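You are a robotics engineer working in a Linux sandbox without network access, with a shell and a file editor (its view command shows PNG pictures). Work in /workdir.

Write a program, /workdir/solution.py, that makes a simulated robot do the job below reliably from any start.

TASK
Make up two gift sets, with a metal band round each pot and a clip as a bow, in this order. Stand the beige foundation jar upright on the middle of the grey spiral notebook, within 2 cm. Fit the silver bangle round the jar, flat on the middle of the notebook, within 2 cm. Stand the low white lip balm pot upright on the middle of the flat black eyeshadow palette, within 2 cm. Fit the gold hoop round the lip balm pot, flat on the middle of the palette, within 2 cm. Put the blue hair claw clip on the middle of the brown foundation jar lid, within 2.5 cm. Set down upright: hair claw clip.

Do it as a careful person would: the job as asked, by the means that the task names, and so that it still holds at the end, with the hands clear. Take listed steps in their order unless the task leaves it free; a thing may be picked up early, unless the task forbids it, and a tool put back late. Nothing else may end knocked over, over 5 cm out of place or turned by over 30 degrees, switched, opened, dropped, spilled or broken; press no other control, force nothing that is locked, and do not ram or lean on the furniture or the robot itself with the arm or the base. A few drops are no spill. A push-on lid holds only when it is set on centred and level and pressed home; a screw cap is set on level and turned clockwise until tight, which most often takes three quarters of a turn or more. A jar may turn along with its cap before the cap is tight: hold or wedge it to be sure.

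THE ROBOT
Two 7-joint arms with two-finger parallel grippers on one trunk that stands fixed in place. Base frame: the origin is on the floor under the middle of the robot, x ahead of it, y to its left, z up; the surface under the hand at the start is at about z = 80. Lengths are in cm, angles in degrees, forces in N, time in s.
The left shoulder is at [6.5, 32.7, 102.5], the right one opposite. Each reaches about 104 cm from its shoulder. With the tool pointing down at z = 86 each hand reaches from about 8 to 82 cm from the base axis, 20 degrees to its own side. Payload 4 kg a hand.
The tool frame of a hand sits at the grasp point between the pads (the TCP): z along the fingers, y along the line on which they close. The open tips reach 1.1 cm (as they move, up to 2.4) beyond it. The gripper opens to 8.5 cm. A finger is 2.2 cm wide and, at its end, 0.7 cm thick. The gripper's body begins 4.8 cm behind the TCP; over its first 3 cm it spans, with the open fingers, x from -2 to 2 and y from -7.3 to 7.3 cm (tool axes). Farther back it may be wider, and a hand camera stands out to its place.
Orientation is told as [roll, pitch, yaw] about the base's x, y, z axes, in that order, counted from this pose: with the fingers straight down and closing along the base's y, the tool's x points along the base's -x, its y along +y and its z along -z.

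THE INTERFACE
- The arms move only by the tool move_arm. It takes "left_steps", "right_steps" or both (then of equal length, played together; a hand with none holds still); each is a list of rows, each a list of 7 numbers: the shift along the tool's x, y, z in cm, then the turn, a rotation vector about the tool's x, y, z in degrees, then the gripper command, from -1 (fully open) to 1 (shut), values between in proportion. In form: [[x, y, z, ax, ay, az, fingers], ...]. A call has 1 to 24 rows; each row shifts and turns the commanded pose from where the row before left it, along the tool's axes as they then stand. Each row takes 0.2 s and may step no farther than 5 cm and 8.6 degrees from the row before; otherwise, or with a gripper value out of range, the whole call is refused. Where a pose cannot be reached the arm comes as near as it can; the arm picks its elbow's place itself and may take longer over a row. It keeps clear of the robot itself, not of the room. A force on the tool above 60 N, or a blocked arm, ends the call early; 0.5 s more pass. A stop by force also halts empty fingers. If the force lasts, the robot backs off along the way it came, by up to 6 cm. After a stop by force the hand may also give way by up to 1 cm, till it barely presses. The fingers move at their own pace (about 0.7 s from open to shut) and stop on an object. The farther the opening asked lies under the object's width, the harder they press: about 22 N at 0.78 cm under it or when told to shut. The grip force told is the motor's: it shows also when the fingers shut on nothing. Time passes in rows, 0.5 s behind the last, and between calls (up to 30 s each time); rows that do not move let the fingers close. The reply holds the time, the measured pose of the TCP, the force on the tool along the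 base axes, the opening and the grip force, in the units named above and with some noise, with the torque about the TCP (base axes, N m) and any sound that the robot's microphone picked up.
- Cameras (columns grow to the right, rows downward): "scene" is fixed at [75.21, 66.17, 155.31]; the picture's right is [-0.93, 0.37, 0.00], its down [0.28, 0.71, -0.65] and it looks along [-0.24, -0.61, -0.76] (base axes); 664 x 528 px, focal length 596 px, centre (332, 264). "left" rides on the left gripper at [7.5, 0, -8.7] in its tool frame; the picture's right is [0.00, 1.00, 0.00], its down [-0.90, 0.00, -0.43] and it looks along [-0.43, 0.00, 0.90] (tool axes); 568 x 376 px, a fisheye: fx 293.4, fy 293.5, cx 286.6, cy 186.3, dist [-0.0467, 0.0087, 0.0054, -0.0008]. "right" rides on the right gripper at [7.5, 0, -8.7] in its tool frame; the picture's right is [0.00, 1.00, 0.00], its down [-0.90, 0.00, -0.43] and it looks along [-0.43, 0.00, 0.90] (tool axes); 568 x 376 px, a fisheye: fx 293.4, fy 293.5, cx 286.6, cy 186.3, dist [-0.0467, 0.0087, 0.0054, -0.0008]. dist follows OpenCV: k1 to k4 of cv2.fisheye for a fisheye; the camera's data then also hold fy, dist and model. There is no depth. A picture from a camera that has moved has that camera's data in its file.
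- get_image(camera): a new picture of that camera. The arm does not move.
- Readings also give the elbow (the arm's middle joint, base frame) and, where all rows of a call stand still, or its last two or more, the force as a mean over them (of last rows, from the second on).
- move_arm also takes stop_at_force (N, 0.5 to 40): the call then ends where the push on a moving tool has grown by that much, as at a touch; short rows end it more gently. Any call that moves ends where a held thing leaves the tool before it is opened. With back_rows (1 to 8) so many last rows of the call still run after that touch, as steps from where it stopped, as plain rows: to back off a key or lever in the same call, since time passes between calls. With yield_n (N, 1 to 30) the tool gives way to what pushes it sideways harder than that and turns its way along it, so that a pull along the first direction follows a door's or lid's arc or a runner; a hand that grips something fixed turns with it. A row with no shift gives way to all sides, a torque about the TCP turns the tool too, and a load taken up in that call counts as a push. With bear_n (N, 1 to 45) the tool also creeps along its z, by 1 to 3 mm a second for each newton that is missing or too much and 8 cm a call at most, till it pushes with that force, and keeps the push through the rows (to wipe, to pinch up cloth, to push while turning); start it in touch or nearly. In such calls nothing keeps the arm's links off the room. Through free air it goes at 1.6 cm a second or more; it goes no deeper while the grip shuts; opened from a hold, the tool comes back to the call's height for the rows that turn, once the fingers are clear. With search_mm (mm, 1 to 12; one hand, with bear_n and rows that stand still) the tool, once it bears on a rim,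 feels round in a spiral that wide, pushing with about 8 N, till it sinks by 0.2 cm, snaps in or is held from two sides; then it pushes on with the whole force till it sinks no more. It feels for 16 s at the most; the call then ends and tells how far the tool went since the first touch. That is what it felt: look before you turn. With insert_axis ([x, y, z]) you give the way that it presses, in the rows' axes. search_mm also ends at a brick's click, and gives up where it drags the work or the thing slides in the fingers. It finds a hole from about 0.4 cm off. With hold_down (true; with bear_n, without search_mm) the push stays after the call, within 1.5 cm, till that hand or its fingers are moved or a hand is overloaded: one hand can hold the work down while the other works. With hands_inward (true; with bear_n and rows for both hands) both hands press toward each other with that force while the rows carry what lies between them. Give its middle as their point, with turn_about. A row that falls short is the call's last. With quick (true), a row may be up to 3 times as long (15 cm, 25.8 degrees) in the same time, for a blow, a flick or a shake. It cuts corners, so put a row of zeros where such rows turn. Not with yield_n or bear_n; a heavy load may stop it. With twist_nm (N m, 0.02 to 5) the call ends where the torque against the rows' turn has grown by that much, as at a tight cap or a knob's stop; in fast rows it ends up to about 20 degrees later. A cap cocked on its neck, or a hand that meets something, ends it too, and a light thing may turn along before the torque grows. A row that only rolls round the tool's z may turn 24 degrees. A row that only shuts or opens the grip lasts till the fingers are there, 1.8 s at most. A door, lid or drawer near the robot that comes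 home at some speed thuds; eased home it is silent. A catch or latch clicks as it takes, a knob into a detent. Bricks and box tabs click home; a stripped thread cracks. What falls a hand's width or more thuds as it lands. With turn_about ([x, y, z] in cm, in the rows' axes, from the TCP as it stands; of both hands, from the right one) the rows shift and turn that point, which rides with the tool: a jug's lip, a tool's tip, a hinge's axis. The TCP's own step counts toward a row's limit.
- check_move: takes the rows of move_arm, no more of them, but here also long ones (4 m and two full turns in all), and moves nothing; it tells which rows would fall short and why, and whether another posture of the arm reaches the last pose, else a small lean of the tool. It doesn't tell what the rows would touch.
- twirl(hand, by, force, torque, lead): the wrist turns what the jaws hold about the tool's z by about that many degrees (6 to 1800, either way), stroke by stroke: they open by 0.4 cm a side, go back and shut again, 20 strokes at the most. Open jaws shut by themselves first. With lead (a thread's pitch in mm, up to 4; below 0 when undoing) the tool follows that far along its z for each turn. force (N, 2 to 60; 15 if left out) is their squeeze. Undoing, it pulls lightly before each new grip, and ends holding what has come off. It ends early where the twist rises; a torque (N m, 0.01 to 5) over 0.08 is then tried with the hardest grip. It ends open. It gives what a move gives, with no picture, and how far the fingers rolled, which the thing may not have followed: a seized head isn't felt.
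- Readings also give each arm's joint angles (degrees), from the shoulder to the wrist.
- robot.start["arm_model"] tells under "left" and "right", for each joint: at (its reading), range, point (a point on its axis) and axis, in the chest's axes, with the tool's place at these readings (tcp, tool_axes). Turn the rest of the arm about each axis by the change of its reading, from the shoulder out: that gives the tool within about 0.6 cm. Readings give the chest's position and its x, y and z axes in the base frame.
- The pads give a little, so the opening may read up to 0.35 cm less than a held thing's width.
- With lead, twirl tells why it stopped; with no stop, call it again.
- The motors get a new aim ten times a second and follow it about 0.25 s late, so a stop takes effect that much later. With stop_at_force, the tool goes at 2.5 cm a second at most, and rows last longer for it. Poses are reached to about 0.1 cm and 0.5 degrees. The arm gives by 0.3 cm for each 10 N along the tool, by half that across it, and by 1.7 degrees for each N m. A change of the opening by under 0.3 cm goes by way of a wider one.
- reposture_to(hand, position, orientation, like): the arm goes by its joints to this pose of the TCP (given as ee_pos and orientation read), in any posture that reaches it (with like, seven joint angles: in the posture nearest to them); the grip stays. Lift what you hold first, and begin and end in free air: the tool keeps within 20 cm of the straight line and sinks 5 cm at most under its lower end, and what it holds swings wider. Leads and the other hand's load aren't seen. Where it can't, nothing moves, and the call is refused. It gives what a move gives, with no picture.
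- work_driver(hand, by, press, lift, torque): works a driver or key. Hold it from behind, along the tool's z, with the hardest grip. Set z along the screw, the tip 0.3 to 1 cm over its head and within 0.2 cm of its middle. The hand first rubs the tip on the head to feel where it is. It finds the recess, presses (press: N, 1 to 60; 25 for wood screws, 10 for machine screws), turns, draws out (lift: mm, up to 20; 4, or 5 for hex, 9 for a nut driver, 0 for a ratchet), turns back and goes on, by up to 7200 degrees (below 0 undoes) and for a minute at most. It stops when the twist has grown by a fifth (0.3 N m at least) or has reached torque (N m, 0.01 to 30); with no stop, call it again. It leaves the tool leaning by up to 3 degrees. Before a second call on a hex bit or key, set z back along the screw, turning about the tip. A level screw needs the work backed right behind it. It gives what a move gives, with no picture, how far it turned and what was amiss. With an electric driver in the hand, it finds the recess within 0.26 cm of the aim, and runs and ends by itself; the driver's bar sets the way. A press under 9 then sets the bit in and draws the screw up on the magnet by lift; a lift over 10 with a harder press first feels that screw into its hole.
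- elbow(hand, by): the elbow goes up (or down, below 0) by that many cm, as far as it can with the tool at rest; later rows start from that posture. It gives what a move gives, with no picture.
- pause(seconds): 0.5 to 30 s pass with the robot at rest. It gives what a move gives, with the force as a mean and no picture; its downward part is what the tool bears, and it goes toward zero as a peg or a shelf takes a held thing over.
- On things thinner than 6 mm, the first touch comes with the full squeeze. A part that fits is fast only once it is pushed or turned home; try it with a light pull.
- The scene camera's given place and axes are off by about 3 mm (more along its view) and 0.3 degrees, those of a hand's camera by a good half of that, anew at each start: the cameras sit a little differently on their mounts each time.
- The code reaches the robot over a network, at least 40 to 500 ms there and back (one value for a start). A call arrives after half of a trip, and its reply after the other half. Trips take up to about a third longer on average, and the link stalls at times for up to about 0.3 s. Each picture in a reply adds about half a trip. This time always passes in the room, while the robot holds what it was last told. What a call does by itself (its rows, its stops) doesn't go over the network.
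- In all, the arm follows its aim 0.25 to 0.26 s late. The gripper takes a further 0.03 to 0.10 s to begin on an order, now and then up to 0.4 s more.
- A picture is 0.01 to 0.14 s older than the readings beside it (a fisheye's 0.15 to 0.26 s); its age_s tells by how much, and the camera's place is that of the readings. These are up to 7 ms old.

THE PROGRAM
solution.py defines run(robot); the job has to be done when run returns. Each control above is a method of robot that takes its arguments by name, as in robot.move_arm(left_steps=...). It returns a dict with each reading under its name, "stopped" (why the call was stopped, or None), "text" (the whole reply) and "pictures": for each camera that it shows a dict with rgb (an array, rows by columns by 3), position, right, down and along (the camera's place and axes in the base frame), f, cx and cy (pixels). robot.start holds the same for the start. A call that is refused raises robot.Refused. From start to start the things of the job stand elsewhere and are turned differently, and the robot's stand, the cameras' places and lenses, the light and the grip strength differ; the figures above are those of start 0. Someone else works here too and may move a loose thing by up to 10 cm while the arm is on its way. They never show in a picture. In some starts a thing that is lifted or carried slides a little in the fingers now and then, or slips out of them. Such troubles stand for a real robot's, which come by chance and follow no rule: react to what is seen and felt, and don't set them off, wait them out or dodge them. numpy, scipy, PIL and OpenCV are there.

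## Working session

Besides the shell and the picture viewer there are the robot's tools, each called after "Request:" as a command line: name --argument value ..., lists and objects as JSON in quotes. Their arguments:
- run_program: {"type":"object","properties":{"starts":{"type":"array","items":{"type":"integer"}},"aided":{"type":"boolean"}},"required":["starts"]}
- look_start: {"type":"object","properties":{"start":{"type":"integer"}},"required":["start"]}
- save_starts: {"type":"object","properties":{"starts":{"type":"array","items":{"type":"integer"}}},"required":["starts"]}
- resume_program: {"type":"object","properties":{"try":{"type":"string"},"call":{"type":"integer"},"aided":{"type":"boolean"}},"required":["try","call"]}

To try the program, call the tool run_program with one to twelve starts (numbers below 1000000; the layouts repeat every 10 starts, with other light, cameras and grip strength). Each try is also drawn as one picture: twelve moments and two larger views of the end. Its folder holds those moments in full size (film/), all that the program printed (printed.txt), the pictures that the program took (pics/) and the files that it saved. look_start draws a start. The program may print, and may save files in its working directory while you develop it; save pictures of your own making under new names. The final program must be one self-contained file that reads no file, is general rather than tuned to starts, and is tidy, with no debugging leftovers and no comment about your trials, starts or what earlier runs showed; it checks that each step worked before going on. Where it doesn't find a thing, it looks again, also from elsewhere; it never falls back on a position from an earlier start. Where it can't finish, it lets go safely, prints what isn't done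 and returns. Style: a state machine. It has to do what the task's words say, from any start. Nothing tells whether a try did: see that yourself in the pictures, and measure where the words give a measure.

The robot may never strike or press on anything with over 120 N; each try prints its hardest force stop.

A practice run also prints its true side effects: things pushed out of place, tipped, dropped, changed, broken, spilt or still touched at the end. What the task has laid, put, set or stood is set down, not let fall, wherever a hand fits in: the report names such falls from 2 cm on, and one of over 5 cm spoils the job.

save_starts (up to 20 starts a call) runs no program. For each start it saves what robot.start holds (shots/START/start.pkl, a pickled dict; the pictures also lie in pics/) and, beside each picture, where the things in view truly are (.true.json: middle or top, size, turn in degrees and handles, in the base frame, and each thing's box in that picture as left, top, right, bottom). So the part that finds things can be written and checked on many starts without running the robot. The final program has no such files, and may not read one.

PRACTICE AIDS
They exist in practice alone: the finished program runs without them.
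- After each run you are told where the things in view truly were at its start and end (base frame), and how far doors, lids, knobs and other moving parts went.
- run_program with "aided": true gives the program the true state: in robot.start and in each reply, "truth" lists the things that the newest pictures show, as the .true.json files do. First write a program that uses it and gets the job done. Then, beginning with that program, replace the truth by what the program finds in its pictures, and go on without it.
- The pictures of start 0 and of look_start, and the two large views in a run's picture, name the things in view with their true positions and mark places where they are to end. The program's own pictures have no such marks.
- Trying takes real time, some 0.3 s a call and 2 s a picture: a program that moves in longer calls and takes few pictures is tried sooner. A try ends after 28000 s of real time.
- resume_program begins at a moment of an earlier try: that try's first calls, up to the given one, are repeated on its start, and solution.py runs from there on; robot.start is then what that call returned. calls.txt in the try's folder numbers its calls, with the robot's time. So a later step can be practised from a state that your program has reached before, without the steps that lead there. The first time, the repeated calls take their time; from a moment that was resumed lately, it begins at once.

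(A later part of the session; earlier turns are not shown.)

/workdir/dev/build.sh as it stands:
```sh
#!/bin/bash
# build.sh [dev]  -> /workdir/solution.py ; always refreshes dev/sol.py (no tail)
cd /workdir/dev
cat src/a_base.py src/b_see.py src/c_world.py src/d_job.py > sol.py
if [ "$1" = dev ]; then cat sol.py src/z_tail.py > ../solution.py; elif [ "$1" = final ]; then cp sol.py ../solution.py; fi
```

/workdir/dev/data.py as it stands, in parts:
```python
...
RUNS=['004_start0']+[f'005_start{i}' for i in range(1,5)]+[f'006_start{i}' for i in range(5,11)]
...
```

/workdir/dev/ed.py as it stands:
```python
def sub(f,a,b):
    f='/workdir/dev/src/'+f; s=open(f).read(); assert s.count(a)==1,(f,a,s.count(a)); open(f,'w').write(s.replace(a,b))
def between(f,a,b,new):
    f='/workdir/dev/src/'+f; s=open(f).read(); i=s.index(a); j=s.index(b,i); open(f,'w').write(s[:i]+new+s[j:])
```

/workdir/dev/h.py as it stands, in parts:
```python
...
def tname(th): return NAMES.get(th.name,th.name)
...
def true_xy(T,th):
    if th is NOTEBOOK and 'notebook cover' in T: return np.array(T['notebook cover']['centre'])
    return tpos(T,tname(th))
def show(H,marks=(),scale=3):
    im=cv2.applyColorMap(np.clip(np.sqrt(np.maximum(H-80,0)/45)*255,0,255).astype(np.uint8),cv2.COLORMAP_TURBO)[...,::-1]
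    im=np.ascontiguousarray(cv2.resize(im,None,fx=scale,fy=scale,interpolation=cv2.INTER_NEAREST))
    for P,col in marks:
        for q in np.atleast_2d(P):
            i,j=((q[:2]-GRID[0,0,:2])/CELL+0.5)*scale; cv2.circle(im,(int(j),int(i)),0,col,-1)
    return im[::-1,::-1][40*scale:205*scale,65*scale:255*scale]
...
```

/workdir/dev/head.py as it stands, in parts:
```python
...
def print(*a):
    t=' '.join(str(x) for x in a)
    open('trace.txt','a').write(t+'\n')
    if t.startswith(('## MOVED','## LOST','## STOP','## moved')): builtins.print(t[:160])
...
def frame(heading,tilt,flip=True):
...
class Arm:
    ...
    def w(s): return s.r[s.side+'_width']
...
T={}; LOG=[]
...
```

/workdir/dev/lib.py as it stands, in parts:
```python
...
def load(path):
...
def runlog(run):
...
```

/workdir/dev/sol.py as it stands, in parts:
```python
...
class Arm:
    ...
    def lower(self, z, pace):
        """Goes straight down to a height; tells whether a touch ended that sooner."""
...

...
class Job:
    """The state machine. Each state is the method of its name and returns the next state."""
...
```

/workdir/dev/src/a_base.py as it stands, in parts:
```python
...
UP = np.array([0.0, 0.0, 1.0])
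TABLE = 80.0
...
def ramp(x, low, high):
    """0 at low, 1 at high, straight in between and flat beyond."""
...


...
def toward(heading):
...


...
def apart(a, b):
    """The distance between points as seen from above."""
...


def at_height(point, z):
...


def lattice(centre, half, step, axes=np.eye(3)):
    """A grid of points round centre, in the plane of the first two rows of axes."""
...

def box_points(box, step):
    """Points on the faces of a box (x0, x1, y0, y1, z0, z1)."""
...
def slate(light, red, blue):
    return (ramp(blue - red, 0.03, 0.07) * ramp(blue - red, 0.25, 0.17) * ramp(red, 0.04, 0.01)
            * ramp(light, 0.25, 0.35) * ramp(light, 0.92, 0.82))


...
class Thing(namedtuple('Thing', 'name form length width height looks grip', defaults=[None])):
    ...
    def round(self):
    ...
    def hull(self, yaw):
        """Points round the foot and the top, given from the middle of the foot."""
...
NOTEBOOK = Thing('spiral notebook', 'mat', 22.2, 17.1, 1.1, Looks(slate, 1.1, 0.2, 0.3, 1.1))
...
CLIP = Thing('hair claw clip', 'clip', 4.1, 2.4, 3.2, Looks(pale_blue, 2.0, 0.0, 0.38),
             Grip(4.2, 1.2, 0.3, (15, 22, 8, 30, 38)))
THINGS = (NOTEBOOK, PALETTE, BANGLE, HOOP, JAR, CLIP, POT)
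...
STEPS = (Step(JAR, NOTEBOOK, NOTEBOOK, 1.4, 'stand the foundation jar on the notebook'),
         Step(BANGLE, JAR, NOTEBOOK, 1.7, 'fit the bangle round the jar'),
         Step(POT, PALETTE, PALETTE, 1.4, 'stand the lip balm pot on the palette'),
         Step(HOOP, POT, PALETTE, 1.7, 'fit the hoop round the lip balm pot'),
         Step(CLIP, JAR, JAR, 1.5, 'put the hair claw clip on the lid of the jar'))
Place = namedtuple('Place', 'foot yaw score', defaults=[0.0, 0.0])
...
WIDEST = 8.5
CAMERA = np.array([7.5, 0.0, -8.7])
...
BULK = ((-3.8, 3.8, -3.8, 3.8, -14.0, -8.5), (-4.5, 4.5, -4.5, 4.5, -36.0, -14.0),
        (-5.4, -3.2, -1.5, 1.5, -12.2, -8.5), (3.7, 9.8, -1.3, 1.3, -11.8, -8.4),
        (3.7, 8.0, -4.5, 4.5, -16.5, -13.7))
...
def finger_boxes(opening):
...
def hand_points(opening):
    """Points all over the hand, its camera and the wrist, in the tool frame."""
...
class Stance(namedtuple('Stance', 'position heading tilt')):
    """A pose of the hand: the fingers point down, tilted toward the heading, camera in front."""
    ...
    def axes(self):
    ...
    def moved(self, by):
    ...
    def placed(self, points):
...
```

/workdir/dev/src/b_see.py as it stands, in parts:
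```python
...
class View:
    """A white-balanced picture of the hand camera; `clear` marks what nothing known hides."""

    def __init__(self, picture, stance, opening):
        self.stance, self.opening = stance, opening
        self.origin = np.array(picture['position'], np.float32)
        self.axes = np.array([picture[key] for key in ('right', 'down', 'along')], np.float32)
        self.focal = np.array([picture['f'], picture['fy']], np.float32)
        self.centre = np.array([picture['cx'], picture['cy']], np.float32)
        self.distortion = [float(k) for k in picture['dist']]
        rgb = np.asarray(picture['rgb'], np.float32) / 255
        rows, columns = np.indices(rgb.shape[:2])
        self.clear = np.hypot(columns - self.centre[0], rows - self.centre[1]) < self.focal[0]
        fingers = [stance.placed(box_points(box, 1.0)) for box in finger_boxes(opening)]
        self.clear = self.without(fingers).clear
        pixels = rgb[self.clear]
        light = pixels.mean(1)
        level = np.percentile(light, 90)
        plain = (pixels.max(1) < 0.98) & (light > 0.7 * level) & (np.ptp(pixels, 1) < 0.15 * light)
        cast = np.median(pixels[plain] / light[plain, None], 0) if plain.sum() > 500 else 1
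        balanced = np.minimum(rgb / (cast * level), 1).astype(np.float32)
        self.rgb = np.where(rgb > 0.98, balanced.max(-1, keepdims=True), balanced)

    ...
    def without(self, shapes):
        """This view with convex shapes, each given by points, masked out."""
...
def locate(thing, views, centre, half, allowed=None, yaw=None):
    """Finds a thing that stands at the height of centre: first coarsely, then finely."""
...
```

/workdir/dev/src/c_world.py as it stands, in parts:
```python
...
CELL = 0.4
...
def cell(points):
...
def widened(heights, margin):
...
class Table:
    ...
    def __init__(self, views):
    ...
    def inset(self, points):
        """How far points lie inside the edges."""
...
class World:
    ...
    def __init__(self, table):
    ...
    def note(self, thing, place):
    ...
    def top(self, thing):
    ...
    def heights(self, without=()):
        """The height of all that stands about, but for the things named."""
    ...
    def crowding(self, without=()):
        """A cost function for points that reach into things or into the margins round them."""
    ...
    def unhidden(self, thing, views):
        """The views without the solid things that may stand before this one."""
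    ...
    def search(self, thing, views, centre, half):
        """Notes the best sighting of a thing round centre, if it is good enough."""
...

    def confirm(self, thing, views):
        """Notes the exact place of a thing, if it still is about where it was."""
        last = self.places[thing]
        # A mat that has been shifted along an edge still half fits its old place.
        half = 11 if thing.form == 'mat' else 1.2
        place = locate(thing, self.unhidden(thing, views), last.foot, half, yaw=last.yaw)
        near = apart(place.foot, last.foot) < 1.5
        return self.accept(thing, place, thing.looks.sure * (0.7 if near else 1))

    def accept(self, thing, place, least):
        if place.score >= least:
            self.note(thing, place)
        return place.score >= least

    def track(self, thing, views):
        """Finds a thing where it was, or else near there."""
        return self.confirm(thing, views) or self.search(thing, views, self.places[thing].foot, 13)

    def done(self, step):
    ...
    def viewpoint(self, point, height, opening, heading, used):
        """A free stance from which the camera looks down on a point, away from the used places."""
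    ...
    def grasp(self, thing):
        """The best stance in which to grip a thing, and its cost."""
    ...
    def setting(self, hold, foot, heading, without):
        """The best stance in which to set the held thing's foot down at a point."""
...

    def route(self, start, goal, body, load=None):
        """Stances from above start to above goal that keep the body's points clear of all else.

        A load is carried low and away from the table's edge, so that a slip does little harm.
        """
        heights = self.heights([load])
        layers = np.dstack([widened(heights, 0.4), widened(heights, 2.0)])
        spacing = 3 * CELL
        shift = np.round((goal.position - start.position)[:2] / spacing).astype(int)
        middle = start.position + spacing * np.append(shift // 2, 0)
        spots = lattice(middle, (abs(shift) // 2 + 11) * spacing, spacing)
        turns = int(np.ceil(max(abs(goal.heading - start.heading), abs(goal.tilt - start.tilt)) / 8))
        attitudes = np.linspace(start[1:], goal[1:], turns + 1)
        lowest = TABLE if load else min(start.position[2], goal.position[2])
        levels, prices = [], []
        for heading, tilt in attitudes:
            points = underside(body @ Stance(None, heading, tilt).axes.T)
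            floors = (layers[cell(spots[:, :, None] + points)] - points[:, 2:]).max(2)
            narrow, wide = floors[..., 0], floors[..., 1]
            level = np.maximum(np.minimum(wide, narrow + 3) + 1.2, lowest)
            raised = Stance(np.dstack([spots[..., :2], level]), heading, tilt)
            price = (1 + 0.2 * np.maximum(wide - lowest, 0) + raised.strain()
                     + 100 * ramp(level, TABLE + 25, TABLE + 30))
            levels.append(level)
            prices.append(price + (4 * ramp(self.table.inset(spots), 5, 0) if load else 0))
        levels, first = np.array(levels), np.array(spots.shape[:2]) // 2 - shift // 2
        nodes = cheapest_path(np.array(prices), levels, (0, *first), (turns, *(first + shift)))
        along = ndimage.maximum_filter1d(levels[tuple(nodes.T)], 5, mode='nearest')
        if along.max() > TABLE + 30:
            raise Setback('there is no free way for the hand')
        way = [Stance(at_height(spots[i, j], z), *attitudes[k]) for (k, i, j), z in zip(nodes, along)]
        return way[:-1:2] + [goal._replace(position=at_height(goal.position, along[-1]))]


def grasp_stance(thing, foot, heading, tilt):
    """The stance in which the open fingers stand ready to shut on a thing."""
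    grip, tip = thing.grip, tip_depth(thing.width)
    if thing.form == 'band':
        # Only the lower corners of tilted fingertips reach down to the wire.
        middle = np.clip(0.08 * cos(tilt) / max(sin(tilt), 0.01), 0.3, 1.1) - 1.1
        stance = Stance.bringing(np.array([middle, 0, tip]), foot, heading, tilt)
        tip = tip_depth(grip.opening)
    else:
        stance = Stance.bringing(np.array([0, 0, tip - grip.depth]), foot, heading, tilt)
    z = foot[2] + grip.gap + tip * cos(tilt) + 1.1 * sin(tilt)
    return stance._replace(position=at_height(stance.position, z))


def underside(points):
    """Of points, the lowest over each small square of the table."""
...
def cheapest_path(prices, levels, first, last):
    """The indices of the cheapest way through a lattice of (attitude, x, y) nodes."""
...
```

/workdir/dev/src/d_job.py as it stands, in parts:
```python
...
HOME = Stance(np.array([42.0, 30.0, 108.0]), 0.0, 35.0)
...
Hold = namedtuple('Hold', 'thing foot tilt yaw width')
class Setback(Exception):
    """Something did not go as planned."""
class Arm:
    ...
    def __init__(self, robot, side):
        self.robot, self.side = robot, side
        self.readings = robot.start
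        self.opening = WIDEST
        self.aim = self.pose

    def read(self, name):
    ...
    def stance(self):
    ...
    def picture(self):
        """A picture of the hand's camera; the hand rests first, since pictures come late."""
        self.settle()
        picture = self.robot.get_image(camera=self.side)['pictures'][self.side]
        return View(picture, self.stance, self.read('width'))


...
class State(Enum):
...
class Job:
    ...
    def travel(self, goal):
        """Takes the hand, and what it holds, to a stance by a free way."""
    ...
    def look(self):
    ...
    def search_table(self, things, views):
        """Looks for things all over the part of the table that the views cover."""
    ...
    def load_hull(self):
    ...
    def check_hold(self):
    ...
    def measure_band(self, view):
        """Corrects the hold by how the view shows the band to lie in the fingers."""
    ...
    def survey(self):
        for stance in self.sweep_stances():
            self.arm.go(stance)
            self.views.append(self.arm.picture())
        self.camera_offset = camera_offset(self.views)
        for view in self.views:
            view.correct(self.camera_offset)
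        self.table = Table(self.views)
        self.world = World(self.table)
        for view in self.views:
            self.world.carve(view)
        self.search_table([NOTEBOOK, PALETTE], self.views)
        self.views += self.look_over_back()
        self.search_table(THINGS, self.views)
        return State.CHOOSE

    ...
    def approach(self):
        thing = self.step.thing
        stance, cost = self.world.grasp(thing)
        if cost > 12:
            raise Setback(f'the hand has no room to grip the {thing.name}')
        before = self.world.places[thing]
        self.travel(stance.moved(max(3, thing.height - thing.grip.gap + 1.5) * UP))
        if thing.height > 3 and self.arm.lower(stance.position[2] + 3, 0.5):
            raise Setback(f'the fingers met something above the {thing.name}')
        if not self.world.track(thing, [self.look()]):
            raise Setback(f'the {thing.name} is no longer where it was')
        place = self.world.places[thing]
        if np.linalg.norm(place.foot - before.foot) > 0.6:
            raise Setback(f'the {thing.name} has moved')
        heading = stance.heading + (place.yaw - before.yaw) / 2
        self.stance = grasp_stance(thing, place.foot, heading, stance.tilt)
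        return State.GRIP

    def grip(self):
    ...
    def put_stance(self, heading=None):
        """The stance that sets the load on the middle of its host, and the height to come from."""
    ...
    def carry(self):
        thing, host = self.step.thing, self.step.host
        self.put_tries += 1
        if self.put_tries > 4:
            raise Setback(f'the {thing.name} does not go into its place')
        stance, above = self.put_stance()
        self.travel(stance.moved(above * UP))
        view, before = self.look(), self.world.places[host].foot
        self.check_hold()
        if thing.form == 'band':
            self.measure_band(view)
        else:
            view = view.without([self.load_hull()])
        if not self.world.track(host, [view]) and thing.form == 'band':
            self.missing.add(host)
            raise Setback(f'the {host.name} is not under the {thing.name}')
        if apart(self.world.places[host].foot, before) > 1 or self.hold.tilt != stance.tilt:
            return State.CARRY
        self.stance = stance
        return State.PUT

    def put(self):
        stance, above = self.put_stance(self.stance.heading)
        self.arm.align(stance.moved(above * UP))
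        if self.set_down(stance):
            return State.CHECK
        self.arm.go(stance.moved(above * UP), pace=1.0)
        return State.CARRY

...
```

View /workdir/v/a.png

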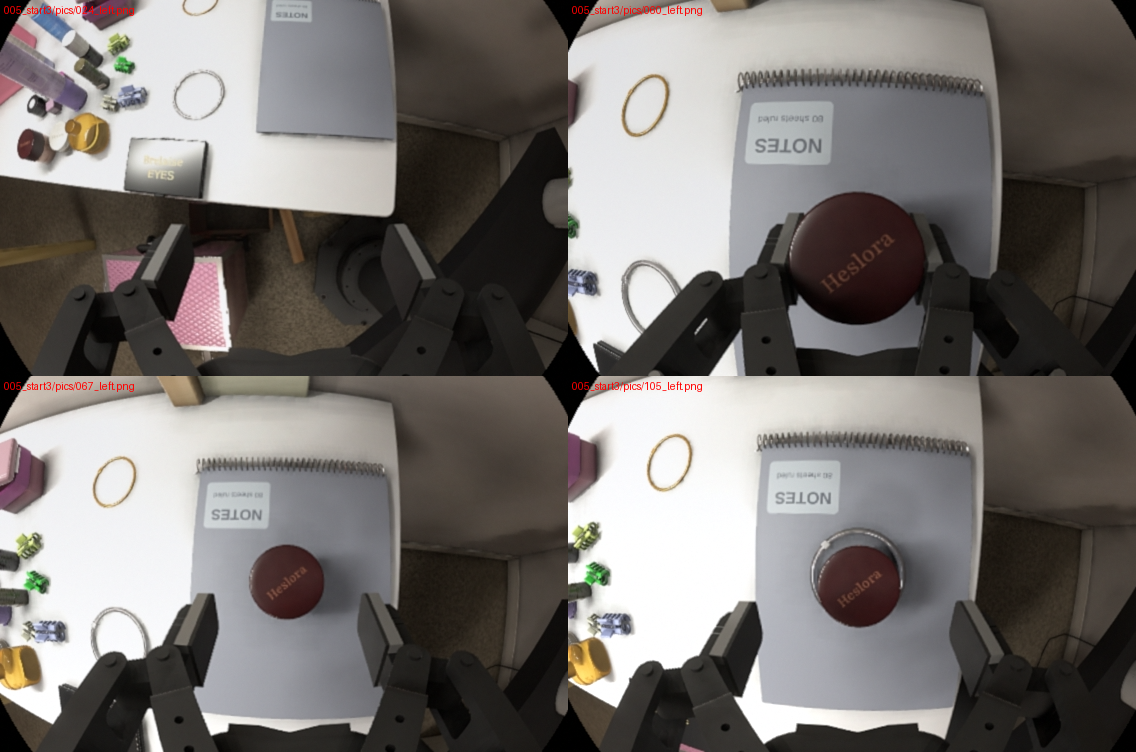

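```bash
cd /workdir/dev; python - <<'E'
from ed import *
sub('a_base.py','ramp(blue - red, 0.03, 0.07) * ramp(blue - red, 0.25, 0.17)','ramp(blue - red, 0.01, 0.045) * ramp(blue - red, 0.25, 0.17)')
sub('b_see.py','def __init__(self, picture, stance, opening):','def __init__(self, picture, stance, opening, cast):')
sub('b_see.py','''(light > 0.7 * level) & (np.ptp(pixels, 1) < 0.15 * light)
        cast = np.median(pixels[plain] / light[plain, None], 0) if plain.sum() > 500 else 1
        balanced = np.minimum(rgb / (cast * level), 1)''','''(light > 0.8 * level) & (np.ptp(pixels, 1) < 0.15 * light)
        self.cast = np.median(pixels[plain] / light[plain, None], 0) if plain.sum() > 1000 else cast
        balanced = np.minimum(rgb / (self.cast * level), 1)''')
sub('d_job.py','''        return View(picture, self.stance, self.read('width'))''','''        view = View(picture, self.stance, self.read('width'), self.colour_cast)
        self.colour_cast = view.cast
        return view''')
sub('d_job.py','''        self.opening = WIDEST
        self.aim''','''        self.opening = WIDEST
        self.colour_cast = np.ones(3)
        self.aim''')
between('c_world.py','    def confirm(self','    def accept(self','''    def confirm(self, thing, views):
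        """Notes the exact place of a thing, if it still is about where it was."""
        last, views = self.places[thing], self.unhidden(thing, views)
        place = locate(thing, views, last.foot, 1.2, yaw=last.yaw)
        if thing.form == 'mat':
            # A mat that has been shifted along an edge still half fits its old place.
            shifted = locate(thing, views, last.foot, 11, lambda feet: self.table.inset(feet) > 1)
            if shifted.score > max(1.3 * place.score, thing.looks.sure):
                place = shifted
        return self.accept(thing, place, 0.7 * thing.looks.sure)

''')
sub('c_world.py','''        """Finds a thing where it was, or else near there."""
        return self.confirm(thing, views) or self.search(thing, views, self.places[thing].foot, 13)
''','''        """Finds a thing where it was or, given views from several places, near there."""
        return self.confirm(thing, views) or (
            len(views) > 1 and self.search(thing, views, self.places[thing].foot, 14))
''')
sub('d_job.py','''        if not self.world.track(thing, [self.look()]):''','''        if not self.world.confirm(thing, [self.look()]):''')
between('d_job.py','''        stance, above = self.put_stance()
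''','    def put(self)','''        stance, above = self.put_stance()
        # A clip would hide its host from the camera, so the hand first stops short of it.
        short = 4.5 if thing.form == 'clip' else 0
        self.travel(stance.moved(above * UP - short * toward(stance.heading)))
        view, before = self.look(), self.world.places[host].foot
        self.check_hold()
        if thing.form == 'band':
            self.measure_band(view)
        else:
            view = view.without([self.load_hull()])
        if not self.world.confirm(host, [view]) and host.form == 'pot':
            self.missing.add(host)
            raise Setback(f'the {host.name} is no longer where it was')
        if apart(self.world.places[host].foot, before) > 1 or self.hold.tilt != stance.tilt:
            return State.CARRY
        self.stance = stance
        return State.PUT

''')
sub('d_job.py','''        self.search_table(THINGS, self.views)''','''        self.search_table([thing for thing in THINGS if thing not in self.world.places], self.views)''')
E
./build.sh; sed -i 's/e\[.w.\]); v.e=e/e["w"],np.ones(3)); v.e=e/' h.py
cat > t4.py <<'E'
from h import *
TH={tname(t):t for t in THINGS}
def tplace(T,th):
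    t=T[tname(th)]; z=t['foot_top_z'][0]
    return Place(at_height(true_xy(T,th),z),t['yaw']+(90 if th is NOTEBOOK else 0))
ims=[]
for r in RUNS[1:]:
    W,off=pickle.load(open(f'/tmp/w_{r}.pkl','rb')); T=[e for e in runlog(r) if e['tag']=='survey2'][0]['truth']
    W.places={th:tplace(T,th) for th in THINGS}; out=[]; marks=[]; H0=W.heights(); t0=time.time(); cur=HOME
    for st in STEPS:
        th=st.thing; g=W.viewpoint(W.places[th].foot,24,th.grip.opening,cur.heading,[])
        s,c=W.grasp(th); cr=W.crowding([th])(s.placed(hand_points(th.grip.opening))); pl=W.places.pop(th)
        hold=Hold(th,s.axes.T@(pl.foot-s.position),s.tilt,pl.yaw-s.heading,th.width)
        foot=at_height(W.top(st.host),W.top(st.seat)[2]); q=W.setting(hold,foot,s.heading,[st.host]); above=W.top(st.host)[2]-foot[2]+1.3
        body=np.vstack([hand_points(th.width),(pl.foot+th.hull(pl.yaw)-s.position)@s.axes])
        way=W.route(s.moved(1.5*UP),q.moved(above*UP),body,th)
        feet=np.array([w.placed(hold.foot) for w in way])
        out.append('%s g(%d,%d,%.0f) h%d t%d c%.1f/%.1f put%d zmax%.1f'%(th.name.split()[-1][:4],g.heading,g.tilt,apart(g.placed(CAMERA),pl.foot),s.heading,s.tilt,c,cr,q.heading,feet[:,2].max()-80))
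        marks+=[(s.placed(np.vstack([box_points(b,0.3) for b in finger_boxes(th.grip.opening)[:1]+finger_boxes(th.grip.opening)[4:5]])),(255,255,255)),(s.placed(box_points(BULK[3],0.8)),(255,0,255)),(np.vstack([np.linspace(a,b,12) for a,b in zip(feet,feet[1:])]),(255,255,0))]
        W.note(th,Place(foot,q.heading+hold.yaw)); cur=q
    print(r[4:],'%.0fs'%(time.time()-t0),' | '.join(out),flush=True); ims.append(show(H0,marks))
Image.fromarray(np.vstack([np.hstack(ims[k:k+3]) for k in (0,3,6)])).save('/workdir/v/a.png')
E
timeout 570 python t4.py
```

```text
Traceback (most recent call last):
  File "/workdir/dev/t4.py", line 16, in <module>
    way=W.route(s.moved(1.5*UP),q.moved(above*UP),body,th)
  File "/workdir/dev/sol.py", line 688, in route
    raise Setback('there is no free way for the hand')
sol.Setback: there is no free way for the hand
```

View /workdir/v/a.png

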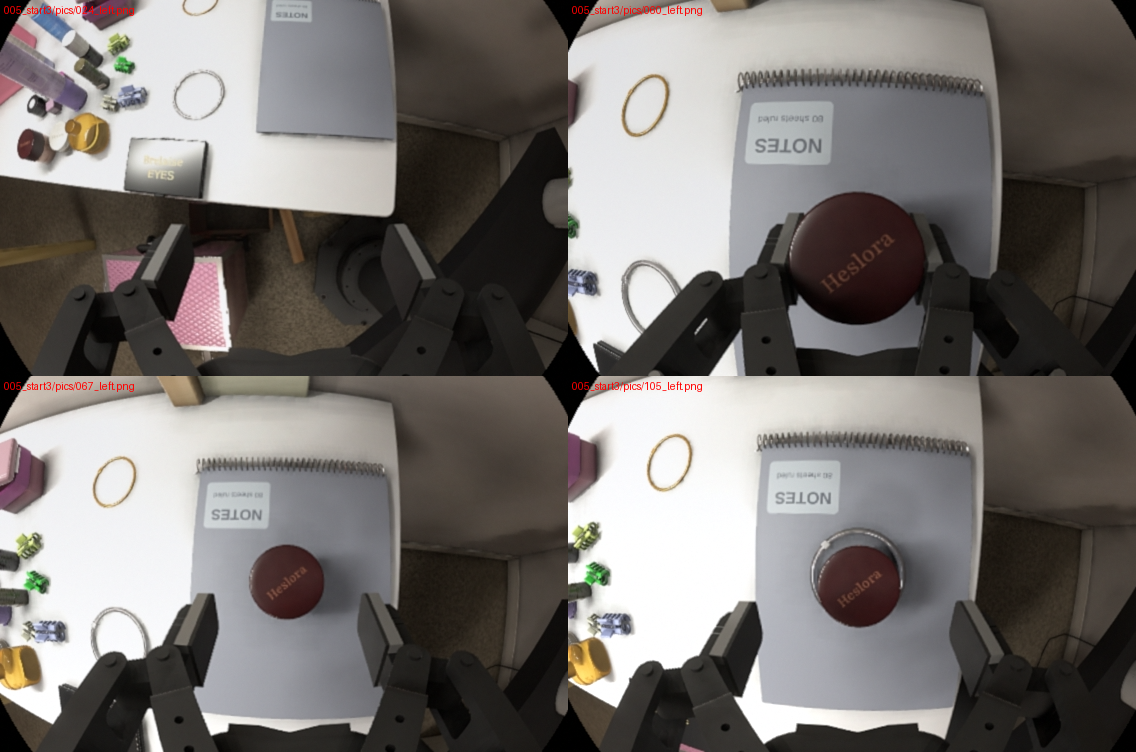

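```bash
cd /workdir/dev; python - <<'E'
s=open('t4.py').read()
s=s.replace("        way=W.route(s.moved(1.5*UP),q.moved(above*UP),body,th)\n","        try: way=W.route(s.moved(1.5*UP),q.moved(above*UP),body,th)\n        except Setback: way=[s.moved(50*UP),q]\n")
open('t4.py','w').write(s)
E
timeout 570 python t4.py
```

```text
start1 5s jar g(3,30,3) h-65 t32 c0.4/0.2 put-67 zmax9.2 | bang g(-37,30,3) h-50 t40 c0.9/0.0 put-62 zmax50.0 | pot g(-59,40,3) h-85 t38 c2.7/1.3 put-86 zmax9.2 | hoop g(-63,30,3) h-14 t10 c0.4/0.0 put-11 zmax5.6 | clip g(-26,30,3) h55 t15 c0.4/0.2 put57 zmax8.3
start2 7s jar g(-1,30,3) h-70 t32 c0.4/0.2 put-74 zmax9.2 | bang g(-69,40,3) h-11 t10 c0.3/0.1 put-9 zmax8.7 | pot g(-20,30,3) h-85 t38 c1.7/1.2 put-84 zmax9.2 | hoop g(-54,30,3) h-23 t30 c0.6/0.0 put10 zmax5.6 | clip g(12,30,3) h55 t15 c0.4/0.2 put55 zmax8.3
start3 7s jar g(-13,30,3) h-80 t32 c0.3/0.0 put-80 zmax9.2 | bang g(-83,30,3) h-23 t0 c0.0/0.0 put-25 zmax8.7 | pot g(-17,30,3) h-90 t38 c1.1/0.9 put-91 zmax9.2 | hoop g(-55,30,3) h-30 t20 c0.4/0.0 put-51 zmax5.6 | clip g(-45,30,3) h55 t15 c0.4/0.2 put44 zmax8.3
start4 8s jar g(-1,30,3) h-70 t32 c0.4/0.2 put-71 zmax11.2 | bang g(-70,40,3) h-60 t0 c0.2/0.1 put-61 zmax8.7 | pot g(-65,30,3) h-85 t38 c1.7/1.2 put-84 zmax11.2 | hoop g(-55,30,3) h-17 t25 c0.5/0.0 put10 zmax5.6 | clip g(12,30,3) h55 t22 c1.0/0.6 put-11 zmax8.3
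start5 7s jar g(-13,30,3) h-80 t32 c0.3/0.0 put-78 zmax9.2 | bang g(-85,30,3) h16 t0 c0.2/0.1 put16 zmax8.7 | pot g(12,30,3) h-90 t38 c1.2/1.0 put-91 zmax9.2 | hoop g(-58,30,3) h-31 t30 c0.6/0.0 put-56 zmax5.6 | clip g(-60,30,3) h55 t15 c0.3/0.1 put56 zmax8.3
start6 7s jar g(-10,30,3) h-85 t32 c0.3/0.0 put-86 zmax9.7 | bang g(-81,30,3) h-23 t0 c0.1/0.1 put-21 zmax8.7 | pot g(-29,30,3) h-90 t38 c1.0/0.7 put-92 zmax9.7 | hoop g(-55,30,3) h-54 t35 c0.8/0.0 put-52 zmax5.6 | clip g(-57,40,3) h55 t15 c0.3/0.1 put43 zmax11.3
start7 7s jar g(3,30,3) h-65 t32 c0.4/0.2 put-68 zmax9.7 | bang g(-71,30,3) h-27 t30 c0.7/0.1 put-73 zmax8.7 | pot g(-74,40,3) h-80 t38 c1.8/1.3 put-78 zmax9.7 | hoop g(-78,30,3) h-8 t0 c0.1/0.1 put-8 zmax5.6 | clip g(3,30,3) h55 t15 c0.3/0.1 put56 zmax8.3
start8 7s jar g(-13,30,3) h-80 t32 c0.3/0.0 put-78 zmax9.7 | bang g(-77,30,3) h-11 t25 c0.6/0.0 put-3 zmax8.7 | pot g(-17,30,3) h-90 t38 c1.2/1.0 put-91 zmax9.7 | hoop g(-55,30,3) h-40 t25 c0.5/0.0 put-56 zmax5.6 | clip g(-60,40,3) h55 t15 c0.4/0.2 put56 zmax8.3
start9 7s jar g(-13,30,3) h-80 t32 c0.3/0.0 put-80 zmax9.2 | bang g(-84,30,3) h8 t0 c0.1/0.0 put9 zmax8.7 | pot g(12,30,3) h-90 t38 c1.1/0.9 put-91 zmax9.2 | hoop g(-57,30,3) h-40 t25 c0.6/0.1 put-56 zmax5.6 | clip g(-60,30,3) h55 t15 c0.4/0.2 put39 zmax11.3
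start10 6s jar g(-13,30,3) h-80 t32 c0.3/0.0 put-78 zmax9.2 | bang g(-84,30,3) h-20 t0 c0.1/0.1 put-18 zmax8.7 | pot g(-17,30,3) h-85 t38 c1.0/0.8 put-84 zmax9.2 | hoop g(-69,30,3) h-19 t15 c0.3/0.0 put-19 zmax5.6 | clip g(-30,30,3) h55 t15 c0.4/0.2 put56 zmax8.3
```

View /workdir/v/a.png

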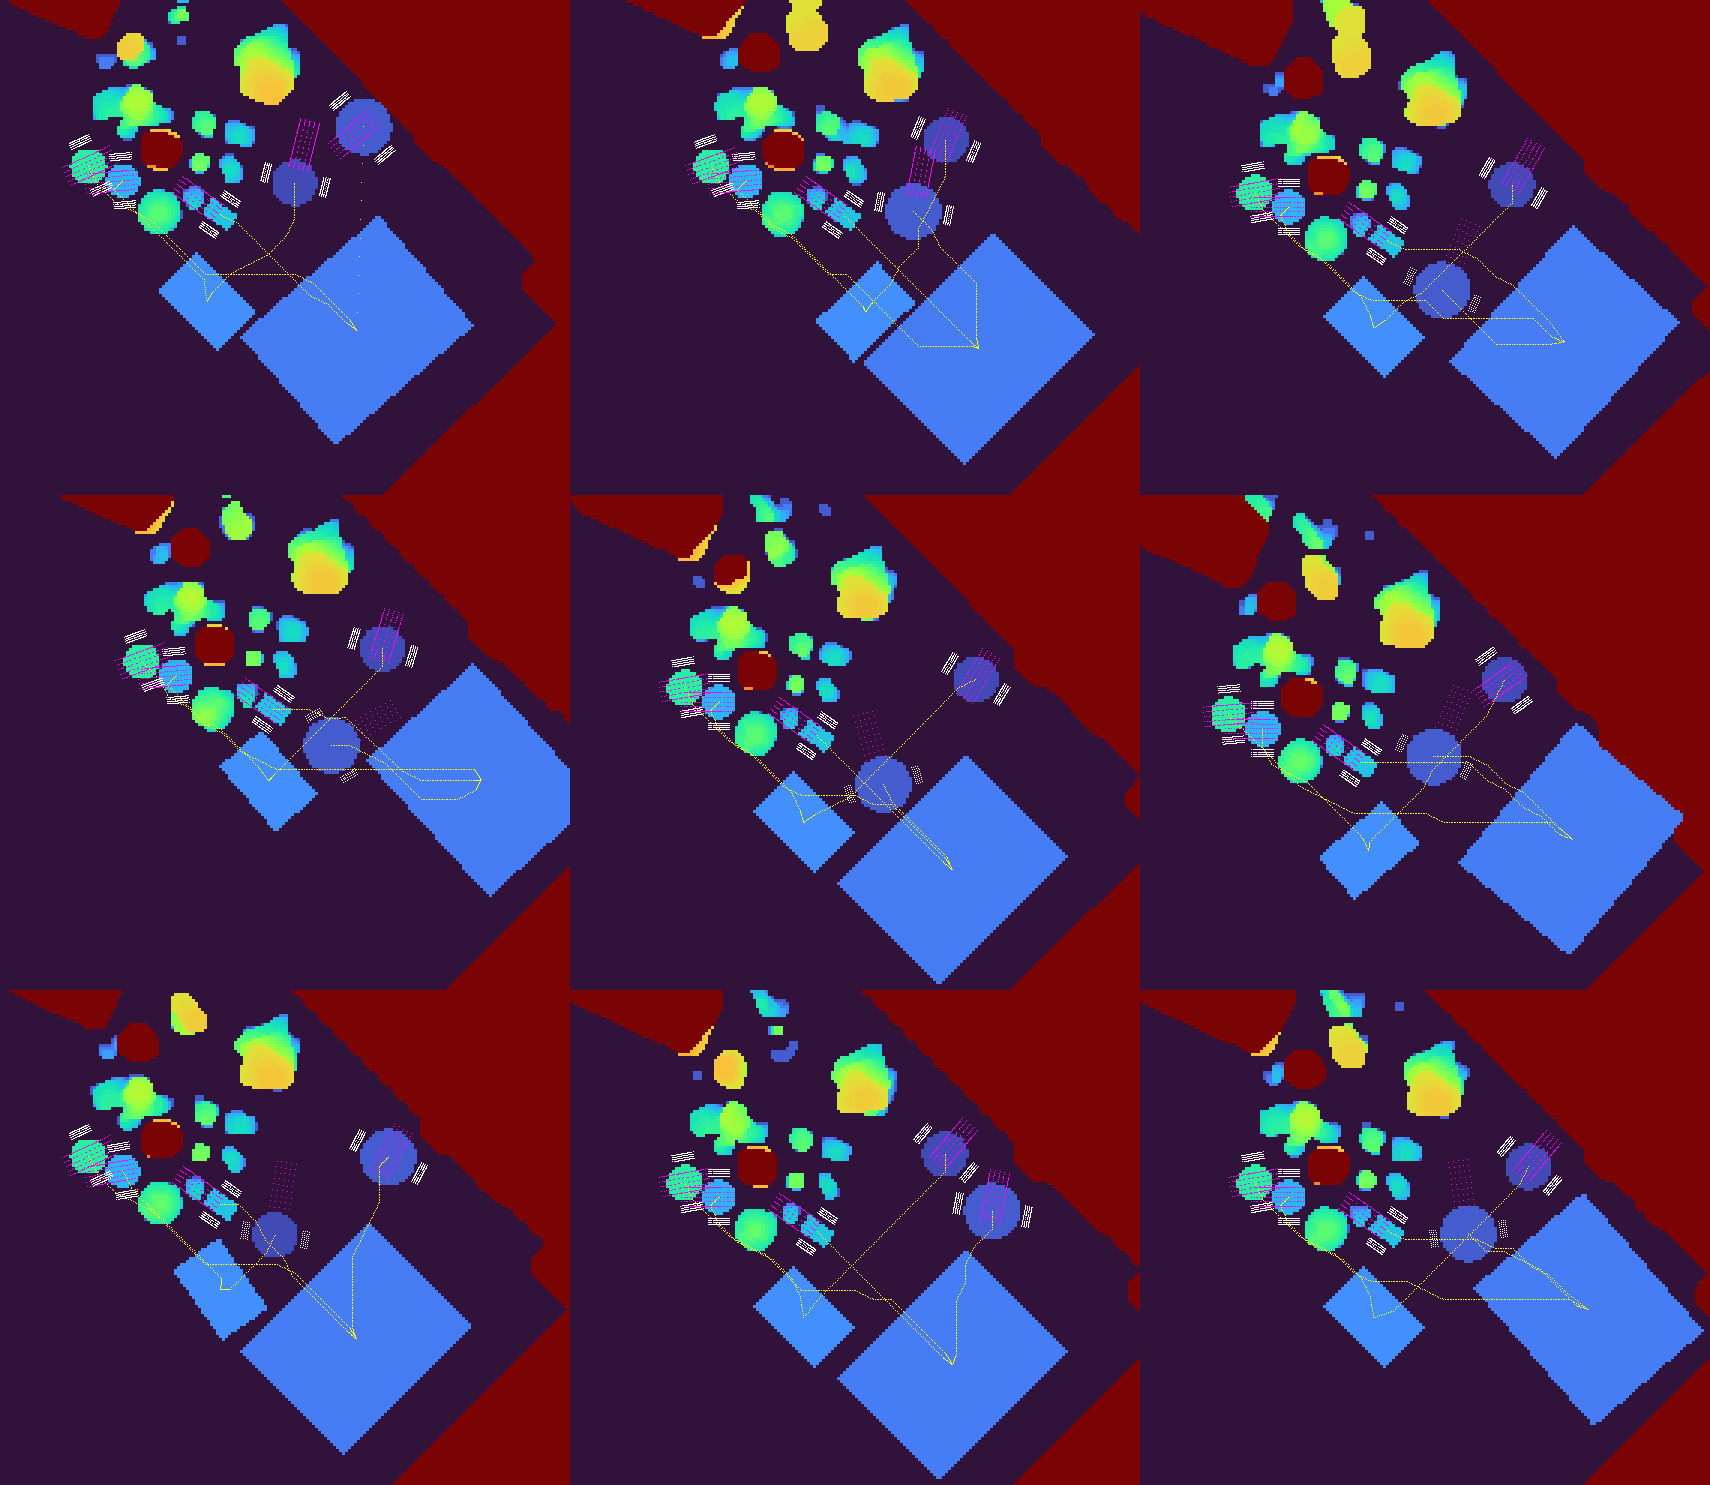

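```bash
cd /workdir/dev; python - <<'E'
from ed import *
between('c_world.py','    def route(self','def grasp_stance','''    def route(self, start, goal, body, load=None):
        """Stances from above start to above goal, over the low things and round the tall ones.

        body: points of the hand and its load in the tool frame. A load is carried low and away
        from the table's edge, so that it would not fall far.
        """
        heights = self.heights([load])
        tall = heights > TABLE + 20
        layers = np.dstack([widened(np.where(kind, heights, TABLE), margin)
                            for kind in (~tall, tall) for margin in (0.4, 2.0)])
        spacing = 3 * CELL
        shift = np.round((goal.position - start.position)[:2] / spacing).astype(int)
        spots = lattice(start.position + spacing * np.append(shift // 2, 0),
                        (abs(shift) // 2 + 12) * spacing, spacing)
        turns = int(np.ceil(np.abs(np.subtract(goal[1:], start[1:])).max() / 8))
        attitudes = np.linspace(start[1:], goal[1:], turns + 1)
        lowest = TABLE if load else min(start.position[2], goal.position[2])
        edge_price = 4 * ramp(self.table.inset(spots), 5, 0) if load else 0
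        levels, prices, grazes = [], [], []
        for heading, tilt in attitudes:
            points = underside(body @ Stance(None, heading, tilt).axes.T)
            floors = (layers[cell(spots[:, :, None] + points)] - points[:, 2:]).max(2)
            narrow, wide, tall_narrow, tall_wide = np.moveaxis(floors, -1, 0)
            level = np.maximum(np.minimum(wide, narrow + 3) + 1.2, lowest)
            strain = Stance(np.dstack([spots[..., :2], level]), heading, tilt).strain()
            levels.append(level)
            grazes.append(tall_narrow > level)
            prices.append(1 + 0.2 * np.maximum(wide - lowest, 0) + edge_price + strain
                          + 10 * (tall_wide > level) + 300 * grazes[-1])
        levels, first = np.array(levels), np.array(spots.shape[:2]) // 2 - shift // 2
        nodes = cheapest_path(np.array(prices), levels, (0, *first), (turns, *(first + shift)))
        if np.array(grazes)[tuple(nodes[2:-2].T)].any():
            raise Setback('there is no free way for the hand')
        along = ndimage.maximum_filter1d(levels[tuple(nodes.T)], 5, mode='nearest')
        way = [Stance(at_height(spots[i, j], z), *attitudes[k])
               for (k, i, j), z in zip(nodes, along)]
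        return way[:-1:2] + [goal._replace(position=at_height(goal.position, along[-1]))]


''')
E
cat > src/z_tail.py <<'E'


# ======================= development tracing (not part of the final program)
import json as _json, time as _time, builtins as _b, traceback as _tb
_LOG = []; _T = {}; _S = {'state': '', 'job': None}
def _tr(*a):
    open('trace.txt', 'a').write(' '.join(str(x) for x in a) + '\n')
def print(*a):
    t = ' '.join(str(x) for x in a); _tr('!!', t)
    j = _S['job']; _b.print('[%s %.0fs] ' % (j.step.thing.name.split()[-1] if j and j.step else '', j.arm.readings['t'] if j else 0) + t[:130])
def _r(x, n=2): return np.round(np.asarray(x, float), n).tolist()
def _wrap(cls, name, after):
    f = getattr(cls, name)
    def g(self, *a, **k):
        out = f(self, *a, **k); after(self, out, *a, **k); return out
    setattr(cls, name, g)
def _sent(s, out, rows, **k):
    st = s.stance; txt = [l for l in s.readings['text'].split('\n') if 'sound' in l or 'heard' in l or 'short' in l]
    _tr('  mv', len(rows), k or '', 't', s.readings['t'], _r(st.position), 'h%.0f t%.0f' % st[1:], 'err', _r(st.position - s.aim[0]), 'q', np.round(s.read('joint angles')).astype(int).tolist(), 'F', s.read('force'), 'w', s.read('width'), s.read('grasp_force'), (out or '')[:100], txt or '')
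_wrap(Arm, 'send', _sent)
def _true(th):
    t = _T.get({'hoop': 'hoop earring', 'spiral notebook': 'notebook cover'}.get(th.name, th.name))
    if not t: return None, None
    c = np.array(t['centre'])
    if th is CLIP: c[:2] += 0.6 * toward(t['yaw'] + 90)[:2]
    return c, t
def _acc(s, out, th, place, least):
    c, t = _true(th)
    _tr('  see', th.name, 'OK' if out else 'no', '%.2f' % place.score, _r(place.foot), 'yaw %.0f' % place.yaw, '' if c is None else 'err %s tilt %s yaw %s z %s' % (_r((place.foot - c)[:2]), t.get('tilt'), t.get('yaw'), t.get('foot_top_z')))
_wrap(World, 'accept', _acc)
_wrap(World, 'grasp', lambda s, out, th: _tr('  grasp', th.name, _r(out[0].position), 'h%.0f t%.0f' % out[0][1:], 'cost %.2f' % out[1], 'yaw %.0f' % s.places[th].yaw))
_wrap(Job, 'measure_band', lambda s, out, v: _tr('  band', _r(s.hold.foot), 'tilt', s.hold.tilt, 'true', (lambda c, t: '' if c is None else (_r(s.arm.stance.axes.T @ (c - s.hold.thing.height / 2 * UP - s.arm.stance.position)), t['tilt']))(*_true(s.hold.thing))))
def _state(name):
    f = getattr(Job, name)
    def g(self):
        _S['state'] = name; _S['job'] = self; t = _time.process_time()
        _tr('==', name.upper(), self.step.thing.name if self.step else '', 't', self.arm.readings['t'], 'cpu %.0f' % t)
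        return f(self)
    setattr(Job, name, g)
for _s in State:
    if _s is not State.END: _state(_s.name.lower())
class _Robot:
    def __init__(s, r): s._r = r
    def __getattr__(s, n): return getattr(s._r, n)
    def get_image(s, camera):
        out = s._r.get_image(camera=camera); j = _S['job']; seen = out.get('truth', [])
        for t in seen:
            if t['name'] == 'hair claw clip' and t['size'][0] < 4: continue
            _T[t['name']] = t
        p, R = j.arm.pose; h = j.hold
        _LOG.append(dict(tag=_S['state'] + (' ' + j.step.thing.name if j.step else ''), cam=camera, seen=seen, truth=dict(_T), p=p.tolist(), R=R.tolist(), w=j.arm.read('width'), off=_r(j.camera_offset, 3),
                         places={k.name: [_r(v.foot), float(v.yaw)] for k, v in j.world.places.items()} if j.world else {}, hold=h and [h.thing.name, _r(h.foot), float(h.tilt), float(h.yaw)]))
        _json.dump(_LOG, open('log.json', 'w')); _tr('  pic', len(_LOG) - 1)
        return out
def run(robot):
    job = Job(_Robot(robot))
    try: job.run()
    finally:
        if job.world: np.save('heights.npy', job.world.heights().astype(np.float16))
        _tr('END', job.arm.readings['t'], _time.process_time())
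E
./build.sh dev; timeout 500 python t4.py | cut -c1-100
```

```text
start1 6s jar g(3,30,3) h-65 t32 c0.4/0.2 put-67 zmax9.2 | bang g(-37,30,3) h-50 t40 c0.9/0.0 put-62
start2 7s jar g(-1,30,3) h-70 t32 c0.4/0.2 put-74 zmax9.2 | bang g(-69,40,3) h-11 t10 c0.3/0.1 put-9
start3 7s jar g(-13,30,3) h-80 t32 c0.3/0.0 put-80 zmax9.2 | bang g(-83,30,3) h-23 t0 c0.0/0.0 put-2
start4 9s jar g(-1,30,3) h-70 t32 c0.4/0.2 put-71 zmax11.2 | bang g(-70,40,3) h-60 t0 c0.2/0.1 put-6
start5 8s jar g(-13,30,3) h-80 t32 c0.3/0.0 put-78 zmax9.2 | bang g(-85,30,3) h16 t0 c0.2/0.1 put16 
start6 7s jar g(-10,30,3) h-85 t32 c0.3/0.0 put-86 zmax9.7 | bang g(-81,30,3) h-23 t0 c0.1/0.1 put-2
start7 8s jar g(3,30,3) h-65 t32 c0.4/0.2 put-68 zmax9.7 | bang g(-71,30,3) h-27 t30 c0.7/0.1 put-73
start8 7s jar g(-13,30,3) h-80 t32 c0.3/0.0 put-78 zmax9.7 | bang g(-77,30,3) h-11 t25 c0.6/0.0 put-
start9 7s jar g(-13,30,3) h-80 t32 c0.3/0.0 put-80 zmax9.2 | bang g(-84,30,3) h8 t0 c0.1/0.0 put9 zm
start10 6s jar g(-13,30,3) h-80 t32 c0.3/0.0 put-78 zmax9.2 | bang g(-84,30,3) h-20 t0 c0.1/0.1 put-
```

Request:
run_program --starts '[0]' --aided true

```text
start 0: the program ran to its end; ended at 414 s after 251 calls; force stops 0; side effects: none; picture: runs/010_start0/film.png
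truly, at the start (base frame, cm): foundation jar middle [73.5, 33.9, 82.8], turned -120.0 degrees; spiral notebook middle [48.5, -1.7, 80.7], turned -135.0 degrees; bangle middle [63.3, 7.4, 80.2], turned -65.0 degrees; lip balm pot middle [71.6, 29.3, 81.1], turned -125.0 degrees; eyeshadow palette middle [54.9, 15.9, 80.4], turned 67.0 degrees; hoop earring middle [72.7, 2.1, 80.2], turned -64.0 degrees; hair claw clip middle [66.5, 16.6, 81.6], turned -125.0 degrees; foundation jar lid middle [73.5, 33.9, 84.7], turned -120.0 degrees; notebook cover middle [49.2, -1.8, 81.0], turned to -0.0 degrees (shut 0.0, open 180.0); eyeshadow palette lid middle [55.0, 15.9, 81.3], turned to -0.0 degrees (shut 0.0, open 120.0); perfume bottle cap middle [67.2, 24.4, 85.9], turned -120.0 degrees; perfume bottle middle [67.2, 24.4, 83.1], turned -120.0 degrees; hair cream tube middle [75.7, 24.4, 96.7], turned -117.0 degrees; lip balm pot lid middle [71.6, 29.3, 82.1], turned -125.0 degrees; hair claw clip middle [68.9, 20.1, 81.2], turned -147.0 degrees; hair claw jaw middle [67.6, 15.9, 81.4], turned to -0.0 degrees (shut 0.0, open 50.0)
truly, at the end (base frame, cm): foundation jar middle [48.9, -2.4, 83.9], turned -119.0 degrees; spiral notebook middle [48.5, -1.7, 80.7], turned -135.0 degrees; bangle middle [48.8, -2.3, 81.3], turned -64.0 degrees; lip balm pot middle [54.8, 15.9, 82.6], turned -125.0 degrees; eyeshadow palette middle [54.9, 15.9, 80.4], turned 67.0 degrees; hoop earring middle [54.7, 15.9, 81.7], turned -62.0 degrees; hair claw clip middle [48.6, -2.0, 88.7], turned -125.0 degrees; foundation jar lid middle [48.9, -2.4, 85.8], turned -119.0 degrees; lip balm pot lid middle [54.8, 15.9, 83.6], turned -125.0 degrees; eyeshadow palette lid middle [55.0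, 15.9, 81.3], turned to -0.0 degrees (shut 0.0, open 120.0); perfume bottle cap middle [67.2, 24.4, 85.9], turned -120.0 degrees; perfume bottle middle [67.2, 24.4, 83.1], turned -120.0 degrees; hair cream tube middle [75.7, 24.4, 96.7], turned -117.0 degrees; hair claw jaw middle [49.6, -2.8, 88.5], turned to -0.0 degrees (shut 0.0, open 50.0); hair claw clip middle [68.9, 20.1, 81.2], turned -147.0 degrees; hair claw jaw middle [69.4, 19.2, 80.9], turned to -0.0 degrees (shut 0.0, open 50.0)
truly, parts that move: notebook cover turns from 0 (shut) to 180 (open) degrees: -0 at the start, -0 to -0 on the way, -0 at the end; eyeshadow palette lid turns from 0 (shut) to 120 (open) degrees: -0 at the start, -0 to -0 on the way, -0 at the end; hair claw jaw turns from 0 (shut) to 50 (open) degrees: -0 at the start, -0 to -0 on the way, -0 at the end; hair claw jaw turns from 0 (shut) to 50 (open) degrees: -0 at the start, -0 to -0 on the way, -0 at the end; hair claw jaw turns from 0 (shut) to 50 (open) degrees: -0 at the start, -0 to -0 on the way, -0 at the end; hair claw jaw turns from 0 (shut) to 50 (open) degrees: -0 at the start, -0 to -0 on the way, -0 at the end; hair claw jaw turns from 0 (shut) to 50 (open) degrees: -0 at the start, -0 to -0 on the way, -0 at the end; trinket box lid turns from 0 (shut) to 110 (open) degrees: 21.8 at the start, 21.8 to 21.8 on the way, 21.8 at the end
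[jar 319s] Setback in REVIEW: the bangle is not to be seen
[bangle 379s] Setback in FIND: the bangle is not to be seen
[bangle 414s] Both gift sets are made up.
```

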